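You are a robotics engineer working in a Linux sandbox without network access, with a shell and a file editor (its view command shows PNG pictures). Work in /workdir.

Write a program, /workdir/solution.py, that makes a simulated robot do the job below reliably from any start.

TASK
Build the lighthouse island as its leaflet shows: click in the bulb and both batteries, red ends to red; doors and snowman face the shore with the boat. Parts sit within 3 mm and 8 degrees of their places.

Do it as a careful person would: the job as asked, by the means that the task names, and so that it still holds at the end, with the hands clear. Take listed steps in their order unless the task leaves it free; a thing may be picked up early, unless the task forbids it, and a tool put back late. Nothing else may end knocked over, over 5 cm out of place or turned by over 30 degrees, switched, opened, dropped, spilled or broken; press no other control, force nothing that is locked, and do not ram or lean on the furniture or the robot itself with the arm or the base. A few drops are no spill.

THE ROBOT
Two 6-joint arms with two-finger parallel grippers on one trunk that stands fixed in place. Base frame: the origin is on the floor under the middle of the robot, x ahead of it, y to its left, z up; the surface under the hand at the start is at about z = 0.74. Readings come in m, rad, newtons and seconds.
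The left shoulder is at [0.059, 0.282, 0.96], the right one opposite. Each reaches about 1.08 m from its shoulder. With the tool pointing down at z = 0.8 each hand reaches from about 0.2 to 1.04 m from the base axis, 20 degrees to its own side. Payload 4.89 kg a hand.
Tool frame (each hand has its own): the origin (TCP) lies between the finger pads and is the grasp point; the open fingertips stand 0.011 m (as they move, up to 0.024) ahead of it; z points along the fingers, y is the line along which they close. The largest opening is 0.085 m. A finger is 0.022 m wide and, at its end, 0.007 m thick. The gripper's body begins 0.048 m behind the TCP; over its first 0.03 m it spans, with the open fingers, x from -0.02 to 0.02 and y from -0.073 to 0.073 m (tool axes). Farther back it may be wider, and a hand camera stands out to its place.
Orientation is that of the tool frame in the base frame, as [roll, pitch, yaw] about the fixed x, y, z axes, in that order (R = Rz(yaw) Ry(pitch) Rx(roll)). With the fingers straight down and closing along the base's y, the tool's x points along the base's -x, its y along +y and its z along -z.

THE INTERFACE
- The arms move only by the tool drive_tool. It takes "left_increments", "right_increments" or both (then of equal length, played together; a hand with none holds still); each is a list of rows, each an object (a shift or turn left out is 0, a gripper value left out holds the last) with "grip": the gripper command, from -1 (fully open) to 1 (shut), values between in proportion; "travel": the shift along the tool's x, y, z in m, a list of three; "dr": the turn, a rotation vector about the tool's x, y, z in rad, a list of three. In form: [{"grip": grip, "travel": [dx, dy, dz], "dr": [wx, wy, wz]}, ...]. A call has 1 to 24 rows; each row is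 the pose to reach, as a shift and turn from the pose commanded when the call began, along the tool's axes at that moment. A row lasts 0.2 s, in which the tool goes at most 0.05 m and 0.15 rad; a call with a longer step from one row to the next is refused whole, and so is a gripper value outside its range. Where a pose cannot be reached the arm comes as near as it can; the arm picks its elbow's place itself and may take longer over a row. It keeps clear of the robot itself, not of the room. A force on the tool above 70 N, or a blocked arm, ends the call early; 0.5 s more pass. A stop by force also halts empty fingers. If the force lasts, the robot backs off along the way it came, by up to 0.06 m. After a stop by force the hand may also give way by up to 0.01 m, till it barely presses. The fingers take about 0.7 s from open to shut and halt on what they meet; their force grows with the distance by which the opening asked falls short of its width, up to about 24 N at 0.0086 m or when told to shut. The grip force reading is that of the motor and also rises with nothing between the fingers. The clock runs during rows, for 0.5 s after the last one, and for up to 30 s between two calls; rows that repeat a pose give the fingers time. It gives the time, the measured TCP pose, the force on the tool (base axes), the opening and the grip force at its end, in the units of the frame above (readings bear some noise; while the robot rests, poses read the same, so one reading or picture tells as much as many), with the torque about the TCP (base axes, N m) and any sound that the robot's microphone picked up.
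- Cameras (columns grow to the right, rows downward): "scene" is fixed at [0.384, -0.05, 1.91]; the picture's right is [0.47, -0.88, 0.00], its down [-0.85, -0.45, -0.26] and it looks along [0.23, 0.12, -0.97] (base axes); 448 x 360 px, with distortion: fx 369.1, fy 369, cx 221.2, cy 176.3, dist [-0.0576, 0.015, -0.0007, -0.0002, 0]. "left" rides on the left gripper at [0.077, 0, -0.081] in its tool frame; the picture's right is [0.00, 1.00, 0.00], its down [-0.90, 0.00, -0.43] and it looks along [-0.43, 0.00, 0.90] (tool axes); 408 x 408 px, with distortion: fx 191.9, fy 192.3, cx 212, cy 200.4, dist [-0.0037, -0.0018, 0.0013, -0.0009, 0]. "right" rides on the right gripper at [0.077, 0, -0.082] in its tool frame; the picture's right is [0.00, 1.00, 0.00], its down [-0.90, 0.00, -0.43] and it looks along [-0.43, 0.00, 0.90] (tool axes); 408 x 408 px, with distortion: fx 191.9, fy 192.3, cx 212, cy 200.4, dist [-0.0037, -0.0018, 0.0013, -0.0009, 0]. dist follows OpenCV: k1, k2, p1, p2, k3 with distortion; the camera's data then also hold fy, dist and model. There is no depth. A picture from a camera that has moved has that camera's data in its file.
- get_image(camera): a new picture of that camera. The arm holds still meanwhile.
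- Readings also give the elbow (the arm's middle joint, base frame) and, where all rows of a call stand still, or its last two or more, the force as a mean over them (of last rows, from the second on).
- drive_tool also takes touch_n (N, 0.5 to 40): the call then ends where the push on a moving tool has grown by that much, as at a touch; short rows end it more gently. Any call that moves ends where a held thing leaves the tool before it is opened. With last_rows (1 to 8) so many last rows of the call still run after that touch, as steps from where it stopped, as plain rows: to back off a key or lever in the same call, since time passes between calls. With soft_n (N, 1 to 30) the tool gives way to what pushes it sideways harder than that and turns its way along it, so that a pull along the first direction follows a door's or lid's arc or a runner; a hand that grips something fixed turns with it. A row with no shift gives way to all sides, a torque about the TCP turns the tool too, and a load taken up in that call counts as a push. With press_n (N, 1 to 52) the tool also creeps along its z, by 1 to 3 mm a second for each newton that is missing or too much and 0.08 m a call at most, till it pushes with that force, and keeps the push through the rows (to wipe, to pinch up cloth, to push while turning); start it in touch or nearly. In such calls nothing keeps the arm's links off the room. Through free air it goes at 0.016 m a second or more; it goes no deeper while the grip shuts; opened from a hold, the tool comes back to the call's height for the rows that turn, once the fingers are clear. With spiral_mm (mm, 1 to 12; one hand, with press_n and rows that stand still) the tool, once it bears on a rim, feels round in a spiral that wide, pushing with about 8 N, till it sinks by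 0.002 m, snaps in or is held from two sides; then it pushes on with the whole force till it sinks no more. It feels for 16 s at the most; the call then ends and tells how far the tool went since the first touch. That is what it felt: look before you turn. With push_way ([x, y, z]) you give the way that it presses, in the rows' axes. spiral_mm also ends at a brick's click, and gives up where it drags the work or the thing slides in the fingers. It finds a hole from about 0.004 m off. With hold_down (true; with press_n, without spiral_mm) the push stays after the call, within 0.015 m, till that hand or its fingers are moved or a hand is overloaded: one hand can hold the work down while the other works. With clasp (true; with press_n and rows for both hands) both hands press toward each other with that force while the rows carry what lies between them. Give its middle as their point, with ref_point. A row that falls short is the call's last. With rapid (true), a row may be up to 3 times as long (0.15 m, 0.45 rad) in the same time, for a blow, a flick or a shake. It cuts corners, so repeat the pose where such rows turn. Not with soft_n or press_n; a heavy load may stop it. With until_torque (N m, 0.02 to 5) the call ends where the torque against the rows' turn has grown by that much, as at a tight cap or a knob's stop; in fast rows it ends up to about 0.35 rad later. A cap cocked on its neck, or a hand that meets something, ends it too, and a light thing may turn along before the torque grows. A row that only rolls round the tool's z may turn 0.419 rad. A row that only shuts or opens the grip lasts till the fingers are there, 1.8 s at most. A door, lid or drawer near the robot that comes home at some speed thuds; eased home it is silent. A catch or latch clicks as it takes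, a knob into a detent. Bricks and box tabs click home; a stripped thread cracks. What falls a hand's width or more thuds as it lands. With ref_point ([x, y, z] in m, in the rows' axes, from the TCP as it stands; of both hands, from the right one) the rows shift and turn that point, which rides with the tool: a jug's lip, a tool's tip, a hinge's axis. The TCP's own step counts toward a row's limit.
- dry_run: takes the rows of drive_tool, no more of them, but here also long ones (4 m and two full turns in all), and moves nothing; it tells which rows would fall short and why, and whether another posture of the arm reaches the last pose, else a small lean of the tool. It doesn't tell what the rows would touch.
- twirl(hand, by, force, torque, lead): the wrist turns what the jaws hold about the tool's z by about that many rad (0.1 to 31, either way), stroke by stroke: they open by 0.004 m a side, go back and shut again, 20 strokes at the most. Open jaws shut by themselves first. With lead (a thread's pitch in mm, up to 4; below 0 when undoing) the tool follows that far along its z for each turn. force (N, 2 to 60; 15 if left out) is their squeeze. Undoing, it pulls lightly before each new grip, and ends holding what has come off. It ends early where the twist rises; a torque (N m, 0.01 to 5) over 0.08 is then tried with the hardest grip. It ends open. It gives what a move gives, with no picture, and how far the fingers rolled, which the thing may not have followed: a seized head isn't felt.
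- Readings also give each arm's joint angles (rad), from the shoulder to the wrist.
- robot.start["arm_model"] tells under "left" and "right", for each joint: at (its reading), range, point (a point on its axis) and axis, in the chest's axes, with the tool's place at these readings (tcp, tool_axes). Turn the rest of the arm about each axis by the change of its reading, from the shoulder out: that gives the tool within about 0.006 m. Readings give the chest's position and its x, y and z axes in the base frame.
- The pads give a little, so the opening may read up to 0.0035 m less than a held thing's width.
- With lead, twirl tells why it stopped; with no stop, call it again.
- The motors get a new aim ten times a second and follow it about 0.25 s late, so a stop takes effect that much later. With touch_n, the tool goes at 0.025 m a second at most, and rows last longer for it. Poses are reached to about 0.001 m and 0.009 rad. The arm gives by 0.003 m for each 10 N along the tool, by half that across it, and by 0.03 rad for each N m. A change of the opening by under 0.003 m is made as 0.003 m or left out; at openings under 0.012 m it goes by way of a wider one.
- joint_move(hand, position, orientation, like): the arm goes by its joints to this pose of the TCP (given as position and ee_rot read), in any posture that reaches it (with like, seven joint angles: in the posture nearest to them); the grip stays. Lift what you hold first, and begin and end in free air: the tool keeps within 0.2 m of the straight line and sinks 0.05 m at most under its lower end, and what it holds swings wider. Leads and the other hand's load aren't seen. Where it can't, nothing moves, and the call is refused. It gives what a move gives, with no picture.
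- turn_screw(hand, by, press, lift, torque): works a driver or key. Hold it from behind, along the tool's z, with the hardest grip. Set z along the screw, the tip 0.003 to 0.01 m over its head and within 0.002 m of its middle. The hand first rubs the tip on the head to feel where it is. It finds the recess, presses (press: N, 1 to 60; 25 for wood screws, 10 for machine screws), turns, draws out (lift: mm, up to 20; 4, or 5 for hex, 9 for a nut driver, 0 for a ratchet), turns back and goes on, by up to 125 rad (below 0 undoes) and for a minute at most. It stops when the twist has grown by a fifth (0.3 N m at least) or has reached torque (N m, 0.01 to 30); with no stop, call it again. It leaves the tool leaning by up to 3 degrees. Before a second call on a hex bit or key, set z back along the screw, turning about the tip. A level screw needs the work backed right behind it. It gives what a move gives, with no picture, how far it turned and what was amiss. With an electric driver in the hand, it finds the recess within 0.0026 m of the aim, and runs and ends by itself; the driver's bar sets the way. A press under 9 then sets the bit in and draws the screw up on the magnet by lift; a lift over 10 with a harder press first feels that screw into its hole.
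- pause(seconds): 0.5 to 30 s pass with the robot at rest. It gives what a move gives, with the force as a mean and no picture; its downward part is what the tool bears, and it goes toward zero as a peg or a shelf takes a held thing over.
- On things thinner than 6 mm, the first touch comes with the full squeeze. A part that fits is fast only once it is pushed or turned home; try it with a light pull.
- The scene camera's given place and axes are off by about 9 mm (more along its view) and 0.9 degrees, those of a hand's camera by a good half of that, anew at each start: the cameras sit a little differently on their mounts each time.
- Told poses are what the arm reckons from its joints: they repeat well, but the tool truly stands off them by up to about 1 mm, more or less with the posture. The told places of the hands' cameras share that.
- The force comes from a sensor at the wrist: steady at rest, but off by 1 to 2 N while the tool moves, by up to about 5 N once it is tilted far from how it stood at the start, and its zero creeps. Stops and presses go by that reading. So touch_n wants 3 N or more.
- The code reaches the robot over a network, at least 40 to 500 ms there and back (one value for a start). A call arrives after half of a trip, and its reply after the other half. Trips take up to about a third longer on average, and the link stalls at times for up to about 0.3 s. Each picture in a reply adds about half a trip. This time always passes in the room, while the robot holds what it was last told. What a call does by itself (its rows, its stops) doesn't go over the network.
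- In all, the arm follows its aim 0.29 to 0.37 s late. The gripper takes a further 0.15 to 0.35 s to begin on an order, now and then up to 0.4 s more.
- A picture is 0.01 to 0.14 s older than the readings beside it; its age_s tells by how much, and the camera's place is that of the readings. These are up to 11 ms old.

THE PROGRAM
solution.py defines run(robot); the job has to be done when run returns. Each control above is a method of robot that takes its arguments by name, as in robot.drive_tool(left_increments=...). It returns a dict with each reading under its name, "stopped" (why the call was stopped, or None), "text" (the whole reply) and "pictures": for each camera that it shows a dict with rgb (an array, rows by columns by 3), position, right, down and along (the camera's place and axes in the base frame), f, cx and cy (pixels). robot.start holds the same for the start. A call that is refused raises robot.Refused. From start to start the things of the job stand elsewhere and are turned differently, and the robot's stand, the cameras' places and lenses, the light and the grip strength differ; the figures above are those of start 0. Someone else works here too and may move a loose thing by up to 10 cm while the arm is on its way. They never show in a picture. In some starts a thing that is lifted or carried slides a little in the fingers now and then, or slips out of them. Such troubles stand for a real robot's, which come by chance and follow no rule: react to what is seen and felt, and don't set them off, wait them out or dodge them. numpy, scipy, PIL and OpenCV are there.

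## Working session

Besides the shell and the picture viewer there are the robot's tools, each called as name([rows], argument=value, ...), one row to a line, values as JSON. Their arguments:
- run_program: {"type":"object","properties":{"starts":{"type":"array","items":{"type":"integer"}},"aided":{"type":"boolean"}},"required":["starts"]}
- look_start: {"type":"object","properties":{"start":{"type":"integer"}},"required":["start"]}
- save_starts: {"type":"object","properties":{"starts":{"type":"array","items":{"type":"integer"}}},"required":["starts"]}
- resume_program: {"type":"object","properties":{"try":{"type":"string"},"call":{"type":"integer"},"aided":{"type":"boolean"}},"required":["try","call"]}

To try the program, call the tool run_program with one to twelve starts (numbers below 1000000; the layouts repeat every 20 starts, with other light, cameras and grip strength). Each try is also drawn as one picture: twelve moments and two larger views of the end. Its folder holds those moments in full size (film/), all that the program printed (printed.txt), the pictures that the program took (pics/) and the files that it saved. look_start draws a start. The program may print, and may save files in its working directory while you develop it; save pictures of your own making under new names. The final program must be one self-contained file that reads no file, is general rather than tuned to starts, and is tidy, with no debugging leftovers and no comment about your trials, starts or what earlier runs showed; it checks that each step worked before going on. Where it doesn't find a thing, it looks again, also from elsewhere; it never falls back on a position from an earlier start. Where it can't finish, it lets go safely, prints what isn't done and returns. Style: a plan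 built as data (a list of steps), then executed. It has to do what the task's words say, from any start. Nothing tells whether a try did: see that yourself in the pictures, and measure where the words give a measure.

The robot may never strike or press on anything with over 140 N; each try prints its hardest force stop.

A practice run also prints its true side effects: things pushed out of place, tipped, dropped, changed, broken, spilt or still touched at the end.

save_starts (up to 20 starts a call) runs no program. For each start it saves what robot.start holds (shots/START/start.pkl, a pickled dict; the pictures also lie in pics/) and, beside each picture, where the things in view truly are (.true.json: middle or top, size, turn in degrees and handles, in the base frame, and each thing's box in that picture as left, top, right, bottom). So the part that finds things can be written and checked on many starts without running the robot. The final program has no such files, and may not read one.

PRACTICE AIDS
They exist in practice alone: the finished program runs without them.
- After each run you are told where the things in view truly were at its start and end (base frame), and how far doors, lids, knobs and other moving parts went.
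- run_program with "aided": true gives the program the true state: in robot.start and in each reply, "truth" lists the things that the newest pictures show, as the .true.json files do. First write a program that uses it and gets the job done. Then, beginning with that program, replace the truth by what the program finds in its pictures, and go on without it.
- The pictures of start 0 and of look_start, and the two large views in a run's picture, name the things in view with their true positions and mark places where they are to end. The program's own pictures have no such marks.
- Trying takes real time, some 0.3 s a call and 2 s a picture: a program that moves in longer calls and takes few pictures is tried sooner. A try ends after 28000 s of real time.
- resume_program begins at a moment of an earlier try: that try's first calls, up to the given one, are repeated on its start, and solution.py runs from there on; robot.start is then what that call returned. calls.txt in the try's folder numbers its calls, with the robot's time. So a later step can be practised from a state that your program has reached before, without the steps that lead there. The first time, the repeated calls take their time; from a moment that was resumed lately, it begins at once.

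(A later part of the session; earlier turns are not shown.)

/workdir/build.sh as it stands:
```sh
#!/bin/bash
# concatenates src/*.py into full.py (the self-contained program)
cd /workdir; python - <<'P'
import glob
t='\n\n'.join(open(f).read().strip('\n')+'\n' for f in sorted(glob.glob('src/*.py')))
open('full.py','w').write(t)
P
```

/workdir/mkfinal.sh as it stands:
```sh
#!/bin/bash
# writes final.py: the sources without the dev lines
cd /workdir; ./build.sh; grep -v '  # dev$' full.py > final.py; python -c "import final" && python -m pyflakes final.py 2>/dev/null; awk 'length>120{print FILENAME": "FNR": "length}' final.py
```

run_program(starts=[270,271,272,273,274,275,276,277,278,279], aided=true)

```text
start 270: the program ran to its end; ended at 681 s after 364 calls; force stops 0; side effects: none; picture: runs/044_start270/film.png
truly, at the start (base frame, m): island base middle [0.685, 0.053, 0.761], turned -94.0 degrees; widest tower ring middle [0.483, 0.066, 0.756], turned -45.0 degrees; wide tower ring middle [0.536, 0.281, 0.756], turned -53.0 degrees; medium tower ring middle [0.776, 0.355, 0.756], turned 110.0 degrees; narrow tower ring middle [0.54, 0.162, 0.756], turned 12.0 degrees; narrowest tower ring middle [0.952, 0.368, 0.756], turned -94.0 degrees; lighthouse gallery middle [0.801, 0.251, 0.75], turned 141.0 degrees; lantern pane middle [0.714, 0.253, 0.758], turned -121.0 degrees; lantern dome middle [0.891, 0.22, 0.757], turned 18.0 degrees; keeper cottage middle [0.527, -0.173, 0.759], turned 155.0 degrees; cottage roof middle [0.711, -0.191, 0.762], turned -58.0 degrees; palm trunk middle [0.812, -0.267, 0.776], turned 117.0 degrees; palm crown middle [0.598, -0.395, 0.754], turned 131.0 degrees; palm trunk middle [0.683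, -0.319, 0.776], turned 1.0 degrees; palm crown middle [0.825, -0.327, 0.754], turned -82.0 degrees; little rowboat middle [0.565, 0.009, 0.753], turned 89.0 degrees
truly, at the end (base frame, m): island base middle [0.685, 0.053, 0.761], turned -94.0 degrees; widest tower ring middle [0.709, 0.136, 0.78], turned -93.0 degrees; wide tower ring middle [0.709, 0.136, 0.806], turned -72.0 degrees; medium tower ring middle [0.709, 0.136, 0.832], turned 84.0 degrees; narrow tower ring middle [0.709, 0.136, 0.858], turned 24.0 degrees; narrowest tower ring middle [0.709, 0.136, 0.884], turned -111.0 degrees; lighthouse gallery middle [0.709, 0.137, 0.904], turned 137.0 degrees; lantern pane middle [0.709, 0.136, 0.924], turned -139.0 degrees; lantern dome middle [0.709, 0.136, 0.952], turned 14.0 degrees; keeper cottage middle [0.711, 0.029, 0.783], turned -94.0 degrees; cottage roof middle [0.711, 0.028, 0.817], turned -94.0 degrees; palm trunk middle [0.715, -0.055, 0.8], turned 128.0 degrees; palm crown middle [0.64, -0.044, 0.842], turned 163.0 degrees; palm trunk middle [0.641, -0.045, 0.801], turned 49.0 degrees; palm crown middle [0.716, -0.056, 0.842], turned -43.0 degrees; little rowboat middle [0.639, 0.054, 0.777], turned -94.0 degrees
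The lighthouse island is built.
VERDICT back battery unseen; front battery unseen; bulb unseen; snowman unseen

start 271: the program ran to its end; ended at 671 s after 359 calls; force stops 0; side effects: none; picture: runs/044_start271/film.png
truly, at the start (base frame, m): island base middle [0.601, -0.045, 0.761], turned 9.0 degrees; widest tower ring middle [0.74, 0.191, 0.756], turned 3.0 degrees; wide tower ring middle [0.505, 0.229, 0.756], turned 163.0 degrees; medium tower ring middle [0.783, 0.301, 0.756], turned -88.0 degrees; narrow tower ring middle [0.652, 0.195, 0.756], turned -40.0 degrees; narrowest tower ring middle [0.959, 0.246, 0.756], turned 125.0 degrees; lighthouse gallery middle [0.61, 0.343, 0.75], turned -128.0 degrees; lantern pane middle [0.939, 0.386, 0.758], turned -160.0 degrees; lantern dome middle [0.858, 0.119, 0.757], turned 2.0 degrees; keeper cottage middle [0.702, -0.437, 0.759], turned -77.0 degrees; cottage roof middle [0.756, -0.32, 0.762], turned -6.0 degrees; palm trunk middle [0.679, -0.23, 0.776], turned -95.0 degrees; palm crown middle [0.554, -0.276, 0.754], turned -62.0 degrees; palm trunk middle [0.825, -0.48, 0.776], turned -4.0 degrees; palm crown middle [0.93, -0.345, 0.754], turned -3.0 degrees; little rowboat middle [0.828, -0.168, 0.753], turned 135.0 degrees
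truly, at the end (base frame, m): island base middle [0.601, -0.045, 0.761], turned 9.0 degrees; widest tower ring middle [0.514, -0.04, 0.78], turned 9.0 degrees; wide tower ring middle [0.514, -0.041, 0.806], turned 142.0 degrees; medium tower ring middle [0.514, -0.041, 0.832], turned -124.0 degrees; narrow tower ring middle [0.514, -0.041, 0.858], turned -61.0 degrees; narrowest tower ring middle [0.514, -0.041, 0.884], turned 89.0 degrees; lighthouse gallery middle [0.513, -0.041, 0.904], turned -180.0 degrees; lantern pane middle [0.514, -0.041, 0.924], turned 148.0 degrees; lantern dome middle [0.514, -0.041, 0.952], turned -19.0 degrees; keeper cottage middle [0.619, -0.014, 0.783], turned 9.0 degrees; cottage roof middle [0.619, -0.014, 0.817], turned 9.0 degrees; palm trunk middle [0.7, 0.007, 0.8], turned -86.0 degrees; palm crown middle [0.701, 0.007, 0.842], turned -43.0 degrees; palm trunk middle [0.705, -0.067, 0.801], turned 35.0 degrees; palm crown middle [0.706, -0.067, 0.842], turned 9.0 degrees; little rowboat middle [0.609, -0.09, 0.777], turned 9.0 degrees
The lighthouse island is built.
VERDICT back battery unseen; front battery unseen; bulb unseen

start 272: the program ran to its end; ended at 720 s after 379 calls; force stops 0; side effects: none; picture: runs/044_start272/film.png
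truly, at the start (base frame, m): island base middle [0.68, 0.023, 0.761], turned -82.0 degrees; widest tower ring middle [0.504, 0.079, 0.756], turned 132.0 degrees; wide tower ring middle [0.783, 0.327, 0.756], turned 33.0 degrees; medium tower ring middle [0.929, 0.388, 0.756], turned 101.0 degrees; narrow tower ring middle [0.626, 0.216, 0.756], turned -70.0 degrees; narrowest tower ring middle [0.901, 0.285, 0.756], turned -108.0 degrees; lighthouse gallery middle [0.519, 0.191, 0.75], turned 15.0 degrees; lantern pane middle [0.724, 0.219, 0.758], turned -162.0 degrees; lantern dome middle [0.84, 0.159, 0.757], turned -148.0 degrees; keeper cottage middle [0.46, -0.286, 0.759], turned 93.0 degrees; cottage roof middle [0.709, -0.21, 0.762], turned -128.0 degrees; palm trunk middle [0.499, -0.18, 0.776], turned 60.0 degrees; palm crown middle [0.632, -0.402, 0.754], turned 159.0 degrees; palm trunk middle [0.561, -0.309, 0.776], turned 32.0 degrees; palm crown middle [0.847, -0.334, 0.754], turned 108.0 degrees; little rowboat middle [0.792, -0.178, 0.753], turned 89.0 degrees
truly, at the end (base frame, m): island base middle [0.68, 0.023, 0.761], turned -82.0 degrees; widest tower ring middle [0.686, 0.109, 0.78], turned -84.0 degrees; wide tower ring middle [0.686, 0.109, 0.806], turned 11.0 degrees; medium tower ring middle [0.686, 0.109, 0.832], turned 78.0 degrees; narrow tower ring middle [0.687, 0.109, 0.858], turned -77.0 degrees; narrowest tower ring middle [0.687, 0.109, 0.884], turned -115.0 degrees; lighthouse gallery middle [0.687, 0.11, 0.904], turned 23.0 degrees; lantern pane middle [0.686, 0.11, 0.924], turned 176.0 degrees; lantern dome middle [0.686, 0.109, 0.952], turned -155.0 degrees; keeper cottage middle [0.71, 0.005, 0.783], turned -83.0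 degrees; cottage roof middle [0.71, 0.004, 0.817], turned -83.0 degrees; palm trunk middle [0.729, -0.077, 0.8], turned 83.0 degrees; palm crown middle [0.654, -0.081, 0.843], turned 175.0 degrees; palm trunk middle [0.655, -0.081, 0.801], turned 54.0 degrees; palm crown middle [0.729, -0.076, 0.842], turned 123.0 degrees; little rowboat middle [0.635, 0.016, 0.777], turned -83.0 degrees
The lighthouse island is built.
VERDICT back battery unseen; front battery unseen; bulb unseen

start 273: the program ran to its end; ended at 688 s after 372 calls; force stops 0; side effects: none; picture: runs/044_start273/film.png
truly, at the start (base frame, m): island base middle [0.683, 0.009, 0.761], turned -92.0 degrees; widest tower ring middle [0.602, 0.316, 0.756], turned -96.0 degrees; wide tower ring middle [0.703, 0.215, 0.756], turned -132.0 degrees; medium tower ring middle [0.873, 0.389, 0.756], turned 124.0 degrees; narrow tower ring middle [0.468, 0.16, 0.756], turned -132.0 degrees; narrowest tower ring middle [0.88, 0.205, 0.756], turned 52.0 degrees; lighthouse gallery middle [0.523, 0.404, 0.75], turned 123.0 degrees; lantern pane middle [0.493, 0.251, 0.758], turned -47.0 degrees; lantern dome middle [0.871, 0.283, 0.757], turned 26.0 degrees; keeper cottage middle [0.527, -0.051, 0.759], turned -9.0 degrees; cottage roof middle [0.76, -0.275, 0.762], turned 18.0 degrees; palm trunk middle [0.514, -0.155, 0.776], turned -153.0 degrees; palm crown middle [0.659, -0.336, 0.754], turned 77.0 degrees; palm trunk middle [0.91, -0.405, 0.776], turned -129.0 degrees; palm crown middle [0.431, -0.281, 0.754], turned 74.0 degrees; little rowboat middle [0.602, -0.225, 0.753], turned -95.0 degrees
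truly, at the end (base frame, m): island base middle [0.683, 0.009, 0.761], turned -92.0 degrees; widest tower ring middle [0.705, 0.094, 0.78], turned -94.0 degrees; wide tower ring middle [0.705, 0.094, 0.806], turned -134.0 degrees; medium tower ring middle [0.705, 0.094, 0.832], turned 107.0 degrees; narrow tower ring middle [0.705, 0.094, 0.858], turned -134.0 degrees; narrowest tower ring middle [0.705, 0.093, 0.884], turned 35.0 degrees; lighthouse gallery middle [0.705, 0.094, 0.904], turned 91.0 degrees; lantern pane middle [0.705, 0.093, 0.924], turned -49.0 degrees; lantern dome middle [0.705, 0.093, 0.952], turned 9.0 degrees; keeper cottage middle [0.711, -0.015, 0.783], turned -92.0 degrees; cottage roof middle [0.711, -0.015, 0.817], turned 88.0 degrees; palm trunk middle [0.715, -0.099, 0.8], turned -140.0 degrees; palm crown middle [0.715, -0.097, 0.842], turned 113.0 degrees; palm trunk middle [0.642, -0.089, 0.801], turned -102.0 degrees; palm crown middle [0.642, -0.088, 0.843], turned 114.0 degrees; little rowboat middle [0.637, 0.009, 0.777], turned -92.0 degrees
The lighthouse island is built.
VERDICT back battery unseen; front battery unseen; bulb unseen; snowman unseen

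start 274: the program ran to its end; ended at 962 s after 433 calls; force stops 0; side effects: none; picture: runs/044_start274/film.png
truly, at the start (base frame, m): island base middle [0.655, -0.121, 0.761], turned -8.0 degrees; widest tower ring middle [0.714, 0.122, 0.756], turned -126.0 degrees; wide tower ring middle [0.608, 0.026, 0.756], turned -154.0 degrees; medium tower ring middle [0.683, 0.269, 0.756], turned -140.0 degrees; narrow tower ring middle [0.588, 0.185, 0.756], turned 22.0 degrees; narrowest tower ring middle [0.948, 0.169, 0.756], turned 70.0 degrees; lighthouse gallery middle [0.805, 0.163, 0.75], turned 3.0 degrees; lantern pane middle [0.873, 0.132, 0.758], turned 93.0 degrees; lantern dome middle [0.868, 0.303, 0.757], turned 108.0 degrees; keeper cottage middle [0.513, -0.322, 0.759], turned 125.0 degrees; cottage roof middle [0.792, -0.315, 0.762], turned -93.0 degrees; palm trunk middle [0.674, -0.346, 0.776], turned 21.0 degrees; palm crown middle [0.878, -0.285, 0.754], turned 10.0 degrees; palm trunk middle [0.922, -0.392, 0.776], turned -21.0 degrees; palm crown middle [0.918, -0.46, 0.754], turned -35.0 degrees; little rowboat middle [1.056, -0.378, 0.753], turned 42.0 degrees
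truly, at the end (base frame, m): island base middle [0.655, -0.121, 0.761], turned -8.0 degrees; widest tower ring middle [0.573, -0.09, 0.78], turned -7.0 degrees; wide tower ring middle [0.574, -0.09, 0.806], turned -162.0 degrees; medium tower ring middle [0.574, -0.09, 0.832], turned -164.0 degrees; narrow tower ring middle [0.574, -0.09, 0.858], turned -2.0 degrees; narrowest tower ring middle [0.574, -0.09, 0.884], turned 91.0 degrees; lighthouse gallery middle [0.574, -0.09, 0.904], turned -20.0 degrees; lantern pane middle [0.574, -0.09, 0.924], turned 57.0 degrees; lantern dome middle [0.573, -0.09, 0.952], turned 69.0 degrees; keeper cottage middle [0.681, -0.096, 0.783], turned -8.0 degrees; cottage roof middle [0.681, -0.097, 0.817], turned -8.0 degrees; palm trunk middle [0.765, -0.101, 0.8], turned 42.0 degrees; palm crown middle [0.766, -0.099, 0.842], turned 43.0 degrees; palm trunk middle [0.748, -0.173, 0.801], turned 1.0 degrees; palm crown middle [0.749, -0.173, 0.843], turned -8.0 degrees; little rowboat middle [0.649, -0.166, 0.777], turned -9.0 degrees
The lighthouse island is built.
VERDICT back battery unseen; front battery unseen; bulb unseen; snowman unseen

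start 275: the program ran to its end; ended at 729 s after 377 calls; force stops 0; side effects: none; picture: runs/044_start275/film.png
truly, at the start (base frame, m): island base middle [0.603, -0.027, 0.761], turned -4.0 degrees; widest tower ring middle [0.441, 0.28, 0.756], turned -6.0 degrees; wide tower ring middle [0.735, 0.192, 0.756], turned -109.0 degrees; medium tower ring middle [0.644, 0.288, 0.756], turned 44.0 degrees; narrow tower ring middle [0.726, 0.33, 0.756], turned -120.0 degrees; narrowest tower ring middle [0.832, 0.38, 0.756], turned 172.0 degrees; lighthouse gallery middle [0.585, 0.196, 0.75], turned -26.0 degrees; lantern pane middle [0.82, 0.208, 0.758], turned 92.0 degrees; lantern dome middle [0.696, 0.11, 0.757], turned -2.0 degrees; keeper cottage middle [0.583, -0.325, 0.759], turned -178.0 degrees; cottage roof middle [0.796, -0.238, 0.762], turned 4.0 degrees; palm trunk middle [0.545, -0.149, 0.776], turned 163.0 degrees; palm crown middle [0.77, -0.423, 0.754], turned -95.0 degrees; palm trunk middle [0.788, -0.112, 0.776], turned 162.0 degrees; palm crown middle [0.7, -0.193, 0.754], turned 103.0 degrees; little rowboat middle [0.718, -0.331, 0.753], turned -9.0 degrees
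truly, at the end (base frame, m): island base middle [0.603, -0.027, 0.761], turned -4.0 degrees; widest tower ring middle [0.52, -0.003, 0.78], turned -4.0 degrees; wide tower ring middle [0.52, -0.004, 0.806], turned -128.0 degrees; medium tower ring middle [0.52, -0.004, 0.832], turned 11.0 degrees; narrow tower ring middle [0.52, -0.004, 0.858], turned -153.0 degrees; lighthouse gallery middle [0.52, -0.003, 0.904], turned -45.0 degrees; lantern dome middle [0.519, -0.003, 0.952], turned -21.0 degrees; keeper cottage middle [0.626, 0.0, 0.783], turned -4.0 degrees; cottage roof middle [0.627, 0.0, 0.817], turned -4.0 degrees; palm trunk middle [0.711, 0.002, 0.8], turned -171.0 degrees; palm crown middle [0.701, -0.072, 0.842], turned -55.0 degrees; palm trunk middle [0.7, -0.071, 0.8], turned 174.0 degrees; palm crown middle [0.711, 0.004, 0.842], turned 99.0 degrees; little rowboat middle [0.601, -0.073, 0.777], turned -4.0 degrees; sand snowman middle [0.52, -0.067, 0.79], turned -3.0 degrees; longish driftwood stick middle [0.61, -0.636, 0.748], turned -86.0 degrees
The lighthouse island is built.
VERDICT back battery unseen; front battery unseen; bulb unseen; snowman unseen

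start 276: the program ran to its end; ended at 816 s after 418 calls; force stops 0; side effects: none; picture: runs/044_start276/film.png
truly, at the start (base frame, m): island base middle [0.608, -0.03, 0.761], turned -16.0 degrees; widest tower ring middle [0.592, 0.192, 0.756], turned -165.0 degrees; wide tower ring middle [0.763, 0.211, 0.756], turned 66.0 degrees; medium tower ring middle [0.811, 0.302, 0.756], turned -150.0 degrees; narrow tower ring middle [0.5, 0.189, 0.756], turned -120.0 degrees; narrowest tower ring middle [0.621, 0.388, 0.756], turned 34.0 degrees; lighthouse gallery middle [0.997, 0.27, 0.75], turned -148.0 degrees; lantern pane middle [0.536, 0.119, 0.758], turned -3.0 degrees; lantern dome middle [0.69, 0.205, 0.757], turned 82.0 degrees; keeper cottage middle [0.61, -0.215, 0.759], turned 121.0 degrees; cottage roof middle [0.829, -0.337, 0.762], turned -71.0 degrees; palm trunk middle [0.646, -0.317, 0.776], turned -176.0 degrees; palm crown middle [0.719, -0.316, 0.754], turned -93.0 degrees; palm trunk middle [0.465, -0.335, 0.776], turned -159.0 degrees; palm crown middle [0.578, -0.347, 0.754], turned 163.0 degrees; little rowboat middle [0.729, -0.22, 0.753], turned -100.0 degrees
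truly, at the end (base frame, m): island base middle [0.608, -0.03, 0.761], turned -16.0 degrees; widest tower ring middle [0.531, 0.011, 0.78], turned -16.0 degrees; wide tower ring middle [0.532, 0.011, 0.806], turned 36.0 degrees; medium tower ring middle [0.532, 0.011, 0.832], turned -170.0 degrees; narrow tower ring middle [0.532, 0.011, 0.858], turned -136.0 degrees; narrowest tower ring middle [0.532, 0.011, 0.884], turned -11.0 degrees; lighthouse gallery middle [0.531, 0.011, 0.904], turned -179.0 degrees; lantern pane middle [0.531, 0.011, 0.924], turned -19.0 degrees; lantern dome middle [0.532, 0.011, 0.952], turned 67.0 degrees; keeper cottage middle [0.637, -0.009, 0.783], turned -16.0 degrees; cottage roof middle [0.637, -0.01, 0.817], turned -16.0 degrees; palm trunk middle [0.72, -0.024, 0.8], turned -147.0 degrees; palm crown middle [0.721, -0.025, 0.842], turned -63.0 degrees; palm trunk middle [0.693, -0.093, 0.8], turned -130.0 degrees; palm crown middle [0.692, -0.093, 0.842], turned -170.0 degrees; little rowboat middle [0.596, -0.074, 0.777], turned -16.0 degrees
The lighthouse island is built.
VERDICT back battery unseen; front battery unseen; bulb unseen; snowman unseen

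start 277: the program ran to its end; ended at 801 s after 423 calls; force stops 0; side effects: none; picture: runs/044_start277/film.png
truly, at the start (base frame, m): island base middle [0.675, 0.01, 0.761], turned -90.0 degrees; widest tower ring middle [0.591, 0.264, 0.756], turned -144.0 degrees; wide tower ring middle [0.704, 0.197, 0.756], turned -83.0 degrees; medium tower ring middle [0.625, 0.374, 0.756], turned -57.0 degrees; narrow tower ring middle [0.549, 0.05, 0.756], turned 21.0 degrees; narrowest tower ring middle [0.931, 0.289, 0.756], turned 167.0 degrees; lighthouse gallery middle [0.749, 0.336, 0.75], turned 166.0 degrees; lantern pane middle [0.407, 0.403, 0.758], turned -68.0 degrees; lantern dome middle [0.829, 0.301, 0.757], turned 162.0 degrees; keeper cottage middle [0.659, -0.225, 0.759], turned -44.0 degrees; cottage roof middle [0.819, -0.193, 0.762], turned 115.0 degrees; palm trunk middle [0.535, -0.202, 0.776], turned 83.0 degrees; palm crown middle [0.802, -0.369, 0.754], turned -160.0 degrees; palm trunk middle [0.87, -0.438, 0.776], turned -42.0 degrees; palm crown middle [0.675, -0.432, 0.754], turned 38.0 degrees; little rowboat middle [0.821, -0.072, 0.753], turned 55.0 degrees
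truly, at the end (base frame, m): island base middle [0.675, 0.01, 0.761], turned -90.0 degrees; widest tower ring middle [0.693, 0.095, 0.78], turned -89.0 degrees; wide tower ring middle [0.693, 0.095, 0.806], turned -82.0 degrees; medium tower ring middle [0.693, 0.095, 0.832], turned -87.0 degrees; narrow tower ring middle [0.693, 0.095, 0.858], turned 51.0 degrees; narrowest tower ring middle [0.693, 0.095, 0.884], turned 153.0 degrees; lighthouse gallery middle [0.693, 0.095, 0.904], turned 151.0 degrees; lantern pane middle [0.693, 0.095, 0.924], turned -98.0 degrees; lantern dome middle [0.693, 0.095, 0.952], turned 147.0 degrees; keeper cottage middle [0.703, -0.012, 0.783], turned -90.0 degrees; cottage roof middle [0.702, -0.013, 0.817], turned 90.0 degrees; palm trunk middle [0.711, -0.096, 0.8], turned 85.0 degrees; palm crown middle [0.71, -0.097, 0.842], turned -141.0 degrees; palm trunk middle [0.637, -0.09, 0.801], turned -11.0 degrees; palm crown middle [0.638, -0.089, 0.843], turned 65.0 degrees; little rowboat middle [0.629, 0.008, 0.777], turned -89.0 degrees
The lighthouse island is built.
VERDICT back battery unseen; front battery unseen; bulb unseen

start 278: the program ran to its end; ended at 758 s after 381 calls; force stops 0; side effects: none; picture: runs/044_start278/film.png
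truly, at the start (base frame, m): island base middle [0.682, 0.035, 0.761], turned -93.0 degrees; widest tower ring middle [0.815, 0.282, 0.756], turned 79.0 degrees; wide tower ring middle [0.664, 0.233, 0.756], turned 116.0 degrees; medium tower ring middle [0.726, 0.357, 0.756], turned -173.0 degrees; narrow tower ring middle [0.82, 0.182, 0.756], turned 61.0 degrees; narrowest tower ring middle [0.469, 0.219, 0.756], turned -2.0 degrees; lighthouse gallery middle [1.007, 0.308, 0.75], turned 146.0 degrees; lantern pane middle [0.529, 0.179, 0.758], turned 81.0 degrees; lantern dome middle [0.644, 0.32, 0.757], turned 96.0 degrees; keeper cottage middle [0.645, -0.193, 0.759], turned -89.0 degrees; cottage roof middle [0.441, 0.002, 0.762], turned -29.0 degrees; palm trunk middle [0.878, -0.23, 0.776], turned 151.0 degrees; palm crown middle [0.963, -0.292, 0.754], turned -100.0 degrees; palm trunk middle [0.668, -0.293, 0.776], turned -89.0 degrees; palm crown middle [0.835, -0.413, 0.754], turned -82.0 degrees; little rowboat middle [0.781, -0.21, 0.753], turned -50.0 degrees
truly, at the end (base frame, m): island base middle [0.682, 0.035, 0.761], turned -93.0 degrees; widest tower ring middle [0.705, 0.118, 0.78], turned -94.0 degrees; wide tower ring middle [0.705, 0.118, 0.806], turned 98.0 degrees; medium tower ring middle [0.705, 0.118, 0.832], turned 156.0 degrees; narrow tower ring middle [0.705, 0.118, 0.858], turned 43.0 degrees; narrowest tower ring middle [0.705, 0.118, 0.884], turned -5.0 degrees; lighthouse gallery middle [0.705, 0.119, 0.904], turned 129.0 degrees; lantern pane middle [0.705, 0.119, 0.924], turned 77.0 degrees; lantern dome middle [0.705, 0.118, 0.952], turned 77.0 degrees; keeper cottage middle [0.709, 0.011, 0.783], turned -93.0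 degrees; cottage roof middle [0.709, 0.012, 0.817], turned -93.0 degrees; palm trunk middle [0.713, -0.073, 0.8], turned 162.0 degrees; palm crown middle [0.713, -0.074, 0.842], turned -93.0 degrees; palm trunk middle [0.639, -0.063, 0.801], turned -62.0 degrees; palm crown middle [0.641, -0.064, 0.843], turned -42.0 degrees; little rowboat middle [0.636, 0.035, 0.777], turned -93.0 degrees
The lighthouse island is built.
VERDICT back battery unseen; bulb unseen; snowman unseen

start 279: the program ran to its end; ended at 726 s after 391 calls; force stops 0; side effects: none; picture: runs/044_start279/film.png
truly, at the start (base frame, m): island base middle [0.536, 0.027, 0.761], turned 22.0 degrees; widest tower ring middle [0.622, 0.28, 0.756], turned -110.0 degrees; wide tower ring middle [0.744, 0.433, 0.756], turned 124.0 degrees; medium tower ring middle [0.437, 0.333, 0.756], turned -176.0 degrees; narrow tower ring middle [0.906, 0.398, 0.756], turned -87.0 degrees; narrowest tower ring middle [0.645, 0.2, 0.756], turned 51.0 degrees; lighthouse gallery middle [0.636, 0.382, 0.75], turned -138.0 degrees; lantern pane middle [0.506, 0.231, 0.758], turned 78.0 degrees; lantern dome middle [0.798, 0.213, 0.757], turned 34.0 degrees; keeper cottage middle [0.447, -0.254, 0.759], turned 100.0 degrees; cottage roof middle [0.761, -0.215, 0.762], turned -121.0 degrees; palm trunk middle [0.522, -0.174, 0.776], turned 65.0 degrees; palm crown middle [0.795, -0.364, 0.754], turned -76.0 degrees; palm trunk middle [0.601, -0.357, 0.776], turned 114.0 degrees; palm crown middle [0.521, -0.445, 0.754], turned -172.0 degrees; little rowboat middle [0.624, -0.129, 0.753], turned 176.0 degrees
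truly, at the end (base frame, m): island base middle [0.536, 0.027, 0.761], turned 22.0 degrees; widest tower ring middle [0.451, 0.012, 0.78], turned 21.0 degrees; wide tower ring middle [0.451, 0.012, 0.806], turned 71.0 degrees; medium tower ring middle [0.451, 0.012, 0.832], turned 146.0 degrees; narrow tower ring middle [0.452, 0.012, 0.858], turned -131.0 degrees; lighthouse gallery middle [0.451, 0.011, 0.904], turned -176.0 degrees; lantern pane middle [0.451, 0.011, 0.924], turned 55.0 degrees; lantern dome middle [0.451, 0.011, 0.952], turned 12.0 degrees; keeper cottage middle [0.547, 0.061, 0.783], turned 22.0 degrees; cottage roof middle [0.547, 0.061, 0.817], turned -158.0 degrees; palm trunk middle [0.621, 0.099, 0.8], turned 88.0 degrees; palm crown middle [0.622, 0.099, 0.842], turned -29.0 degrees; palm trunk middle [0.643, 0.029, 0.801], turned 150.0 degrees; palm crown middle [0.642, 0.028, 0.843], turned -133.0 degrees; little rowboat middle [0.555, -0.015, 0.777], turned 22.0 degrees; sand snowman middle [0.48, -0.046, 0.79], turned 21.0 degrees
The lighthouse island is built.
VERDICT front battery unseen; snowman unseen
```

```bash
cd /workdir && ./mkfinal.sh && python lint.py; cp final.py final_v5.py; cp final.py solution.py; wc solution.py; for d in runs/044_*; do echo $d; grep -h 'TROUBLE\|SLID\|restage' $d/trace.txt; done
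```

```text
unused def run
  2312  14117 114558 solution.py
runs/044_start270
TROUBLE the medium ring is not as it was seen
  SLID 0.41 [ 0.48 -4.59 -0.  ]
runs/044_start271
runs/044_start272
runs/044_start273
runs/044_start274
TROUBLE the battery has slipped
TROUBLE the pane has slipped
restage boat right 5.01 [ 0.53 -0.37]
runs/044_start275
runs/044_start276
TROUBLE the cottage is not as it was seen
TROUBLE the widest ring has slipped
TROUBLE the medium ring has slipped
runs/044_start277
TROUBLE the palm trunk has slipped
runs/044_start278
  SLID 0.42 [ 0.14 -4.32  0.  ]
TROUBLE the medium ring is not as it was seen
restage bulb left 2.47 [0.51 0.36]
runs/044_start279
  SLID 0.35 [ 0.1  -2.45  0.  ]
TROUBLE the narrow ring has slipped
TROUBLE the palm crown has slipped
```

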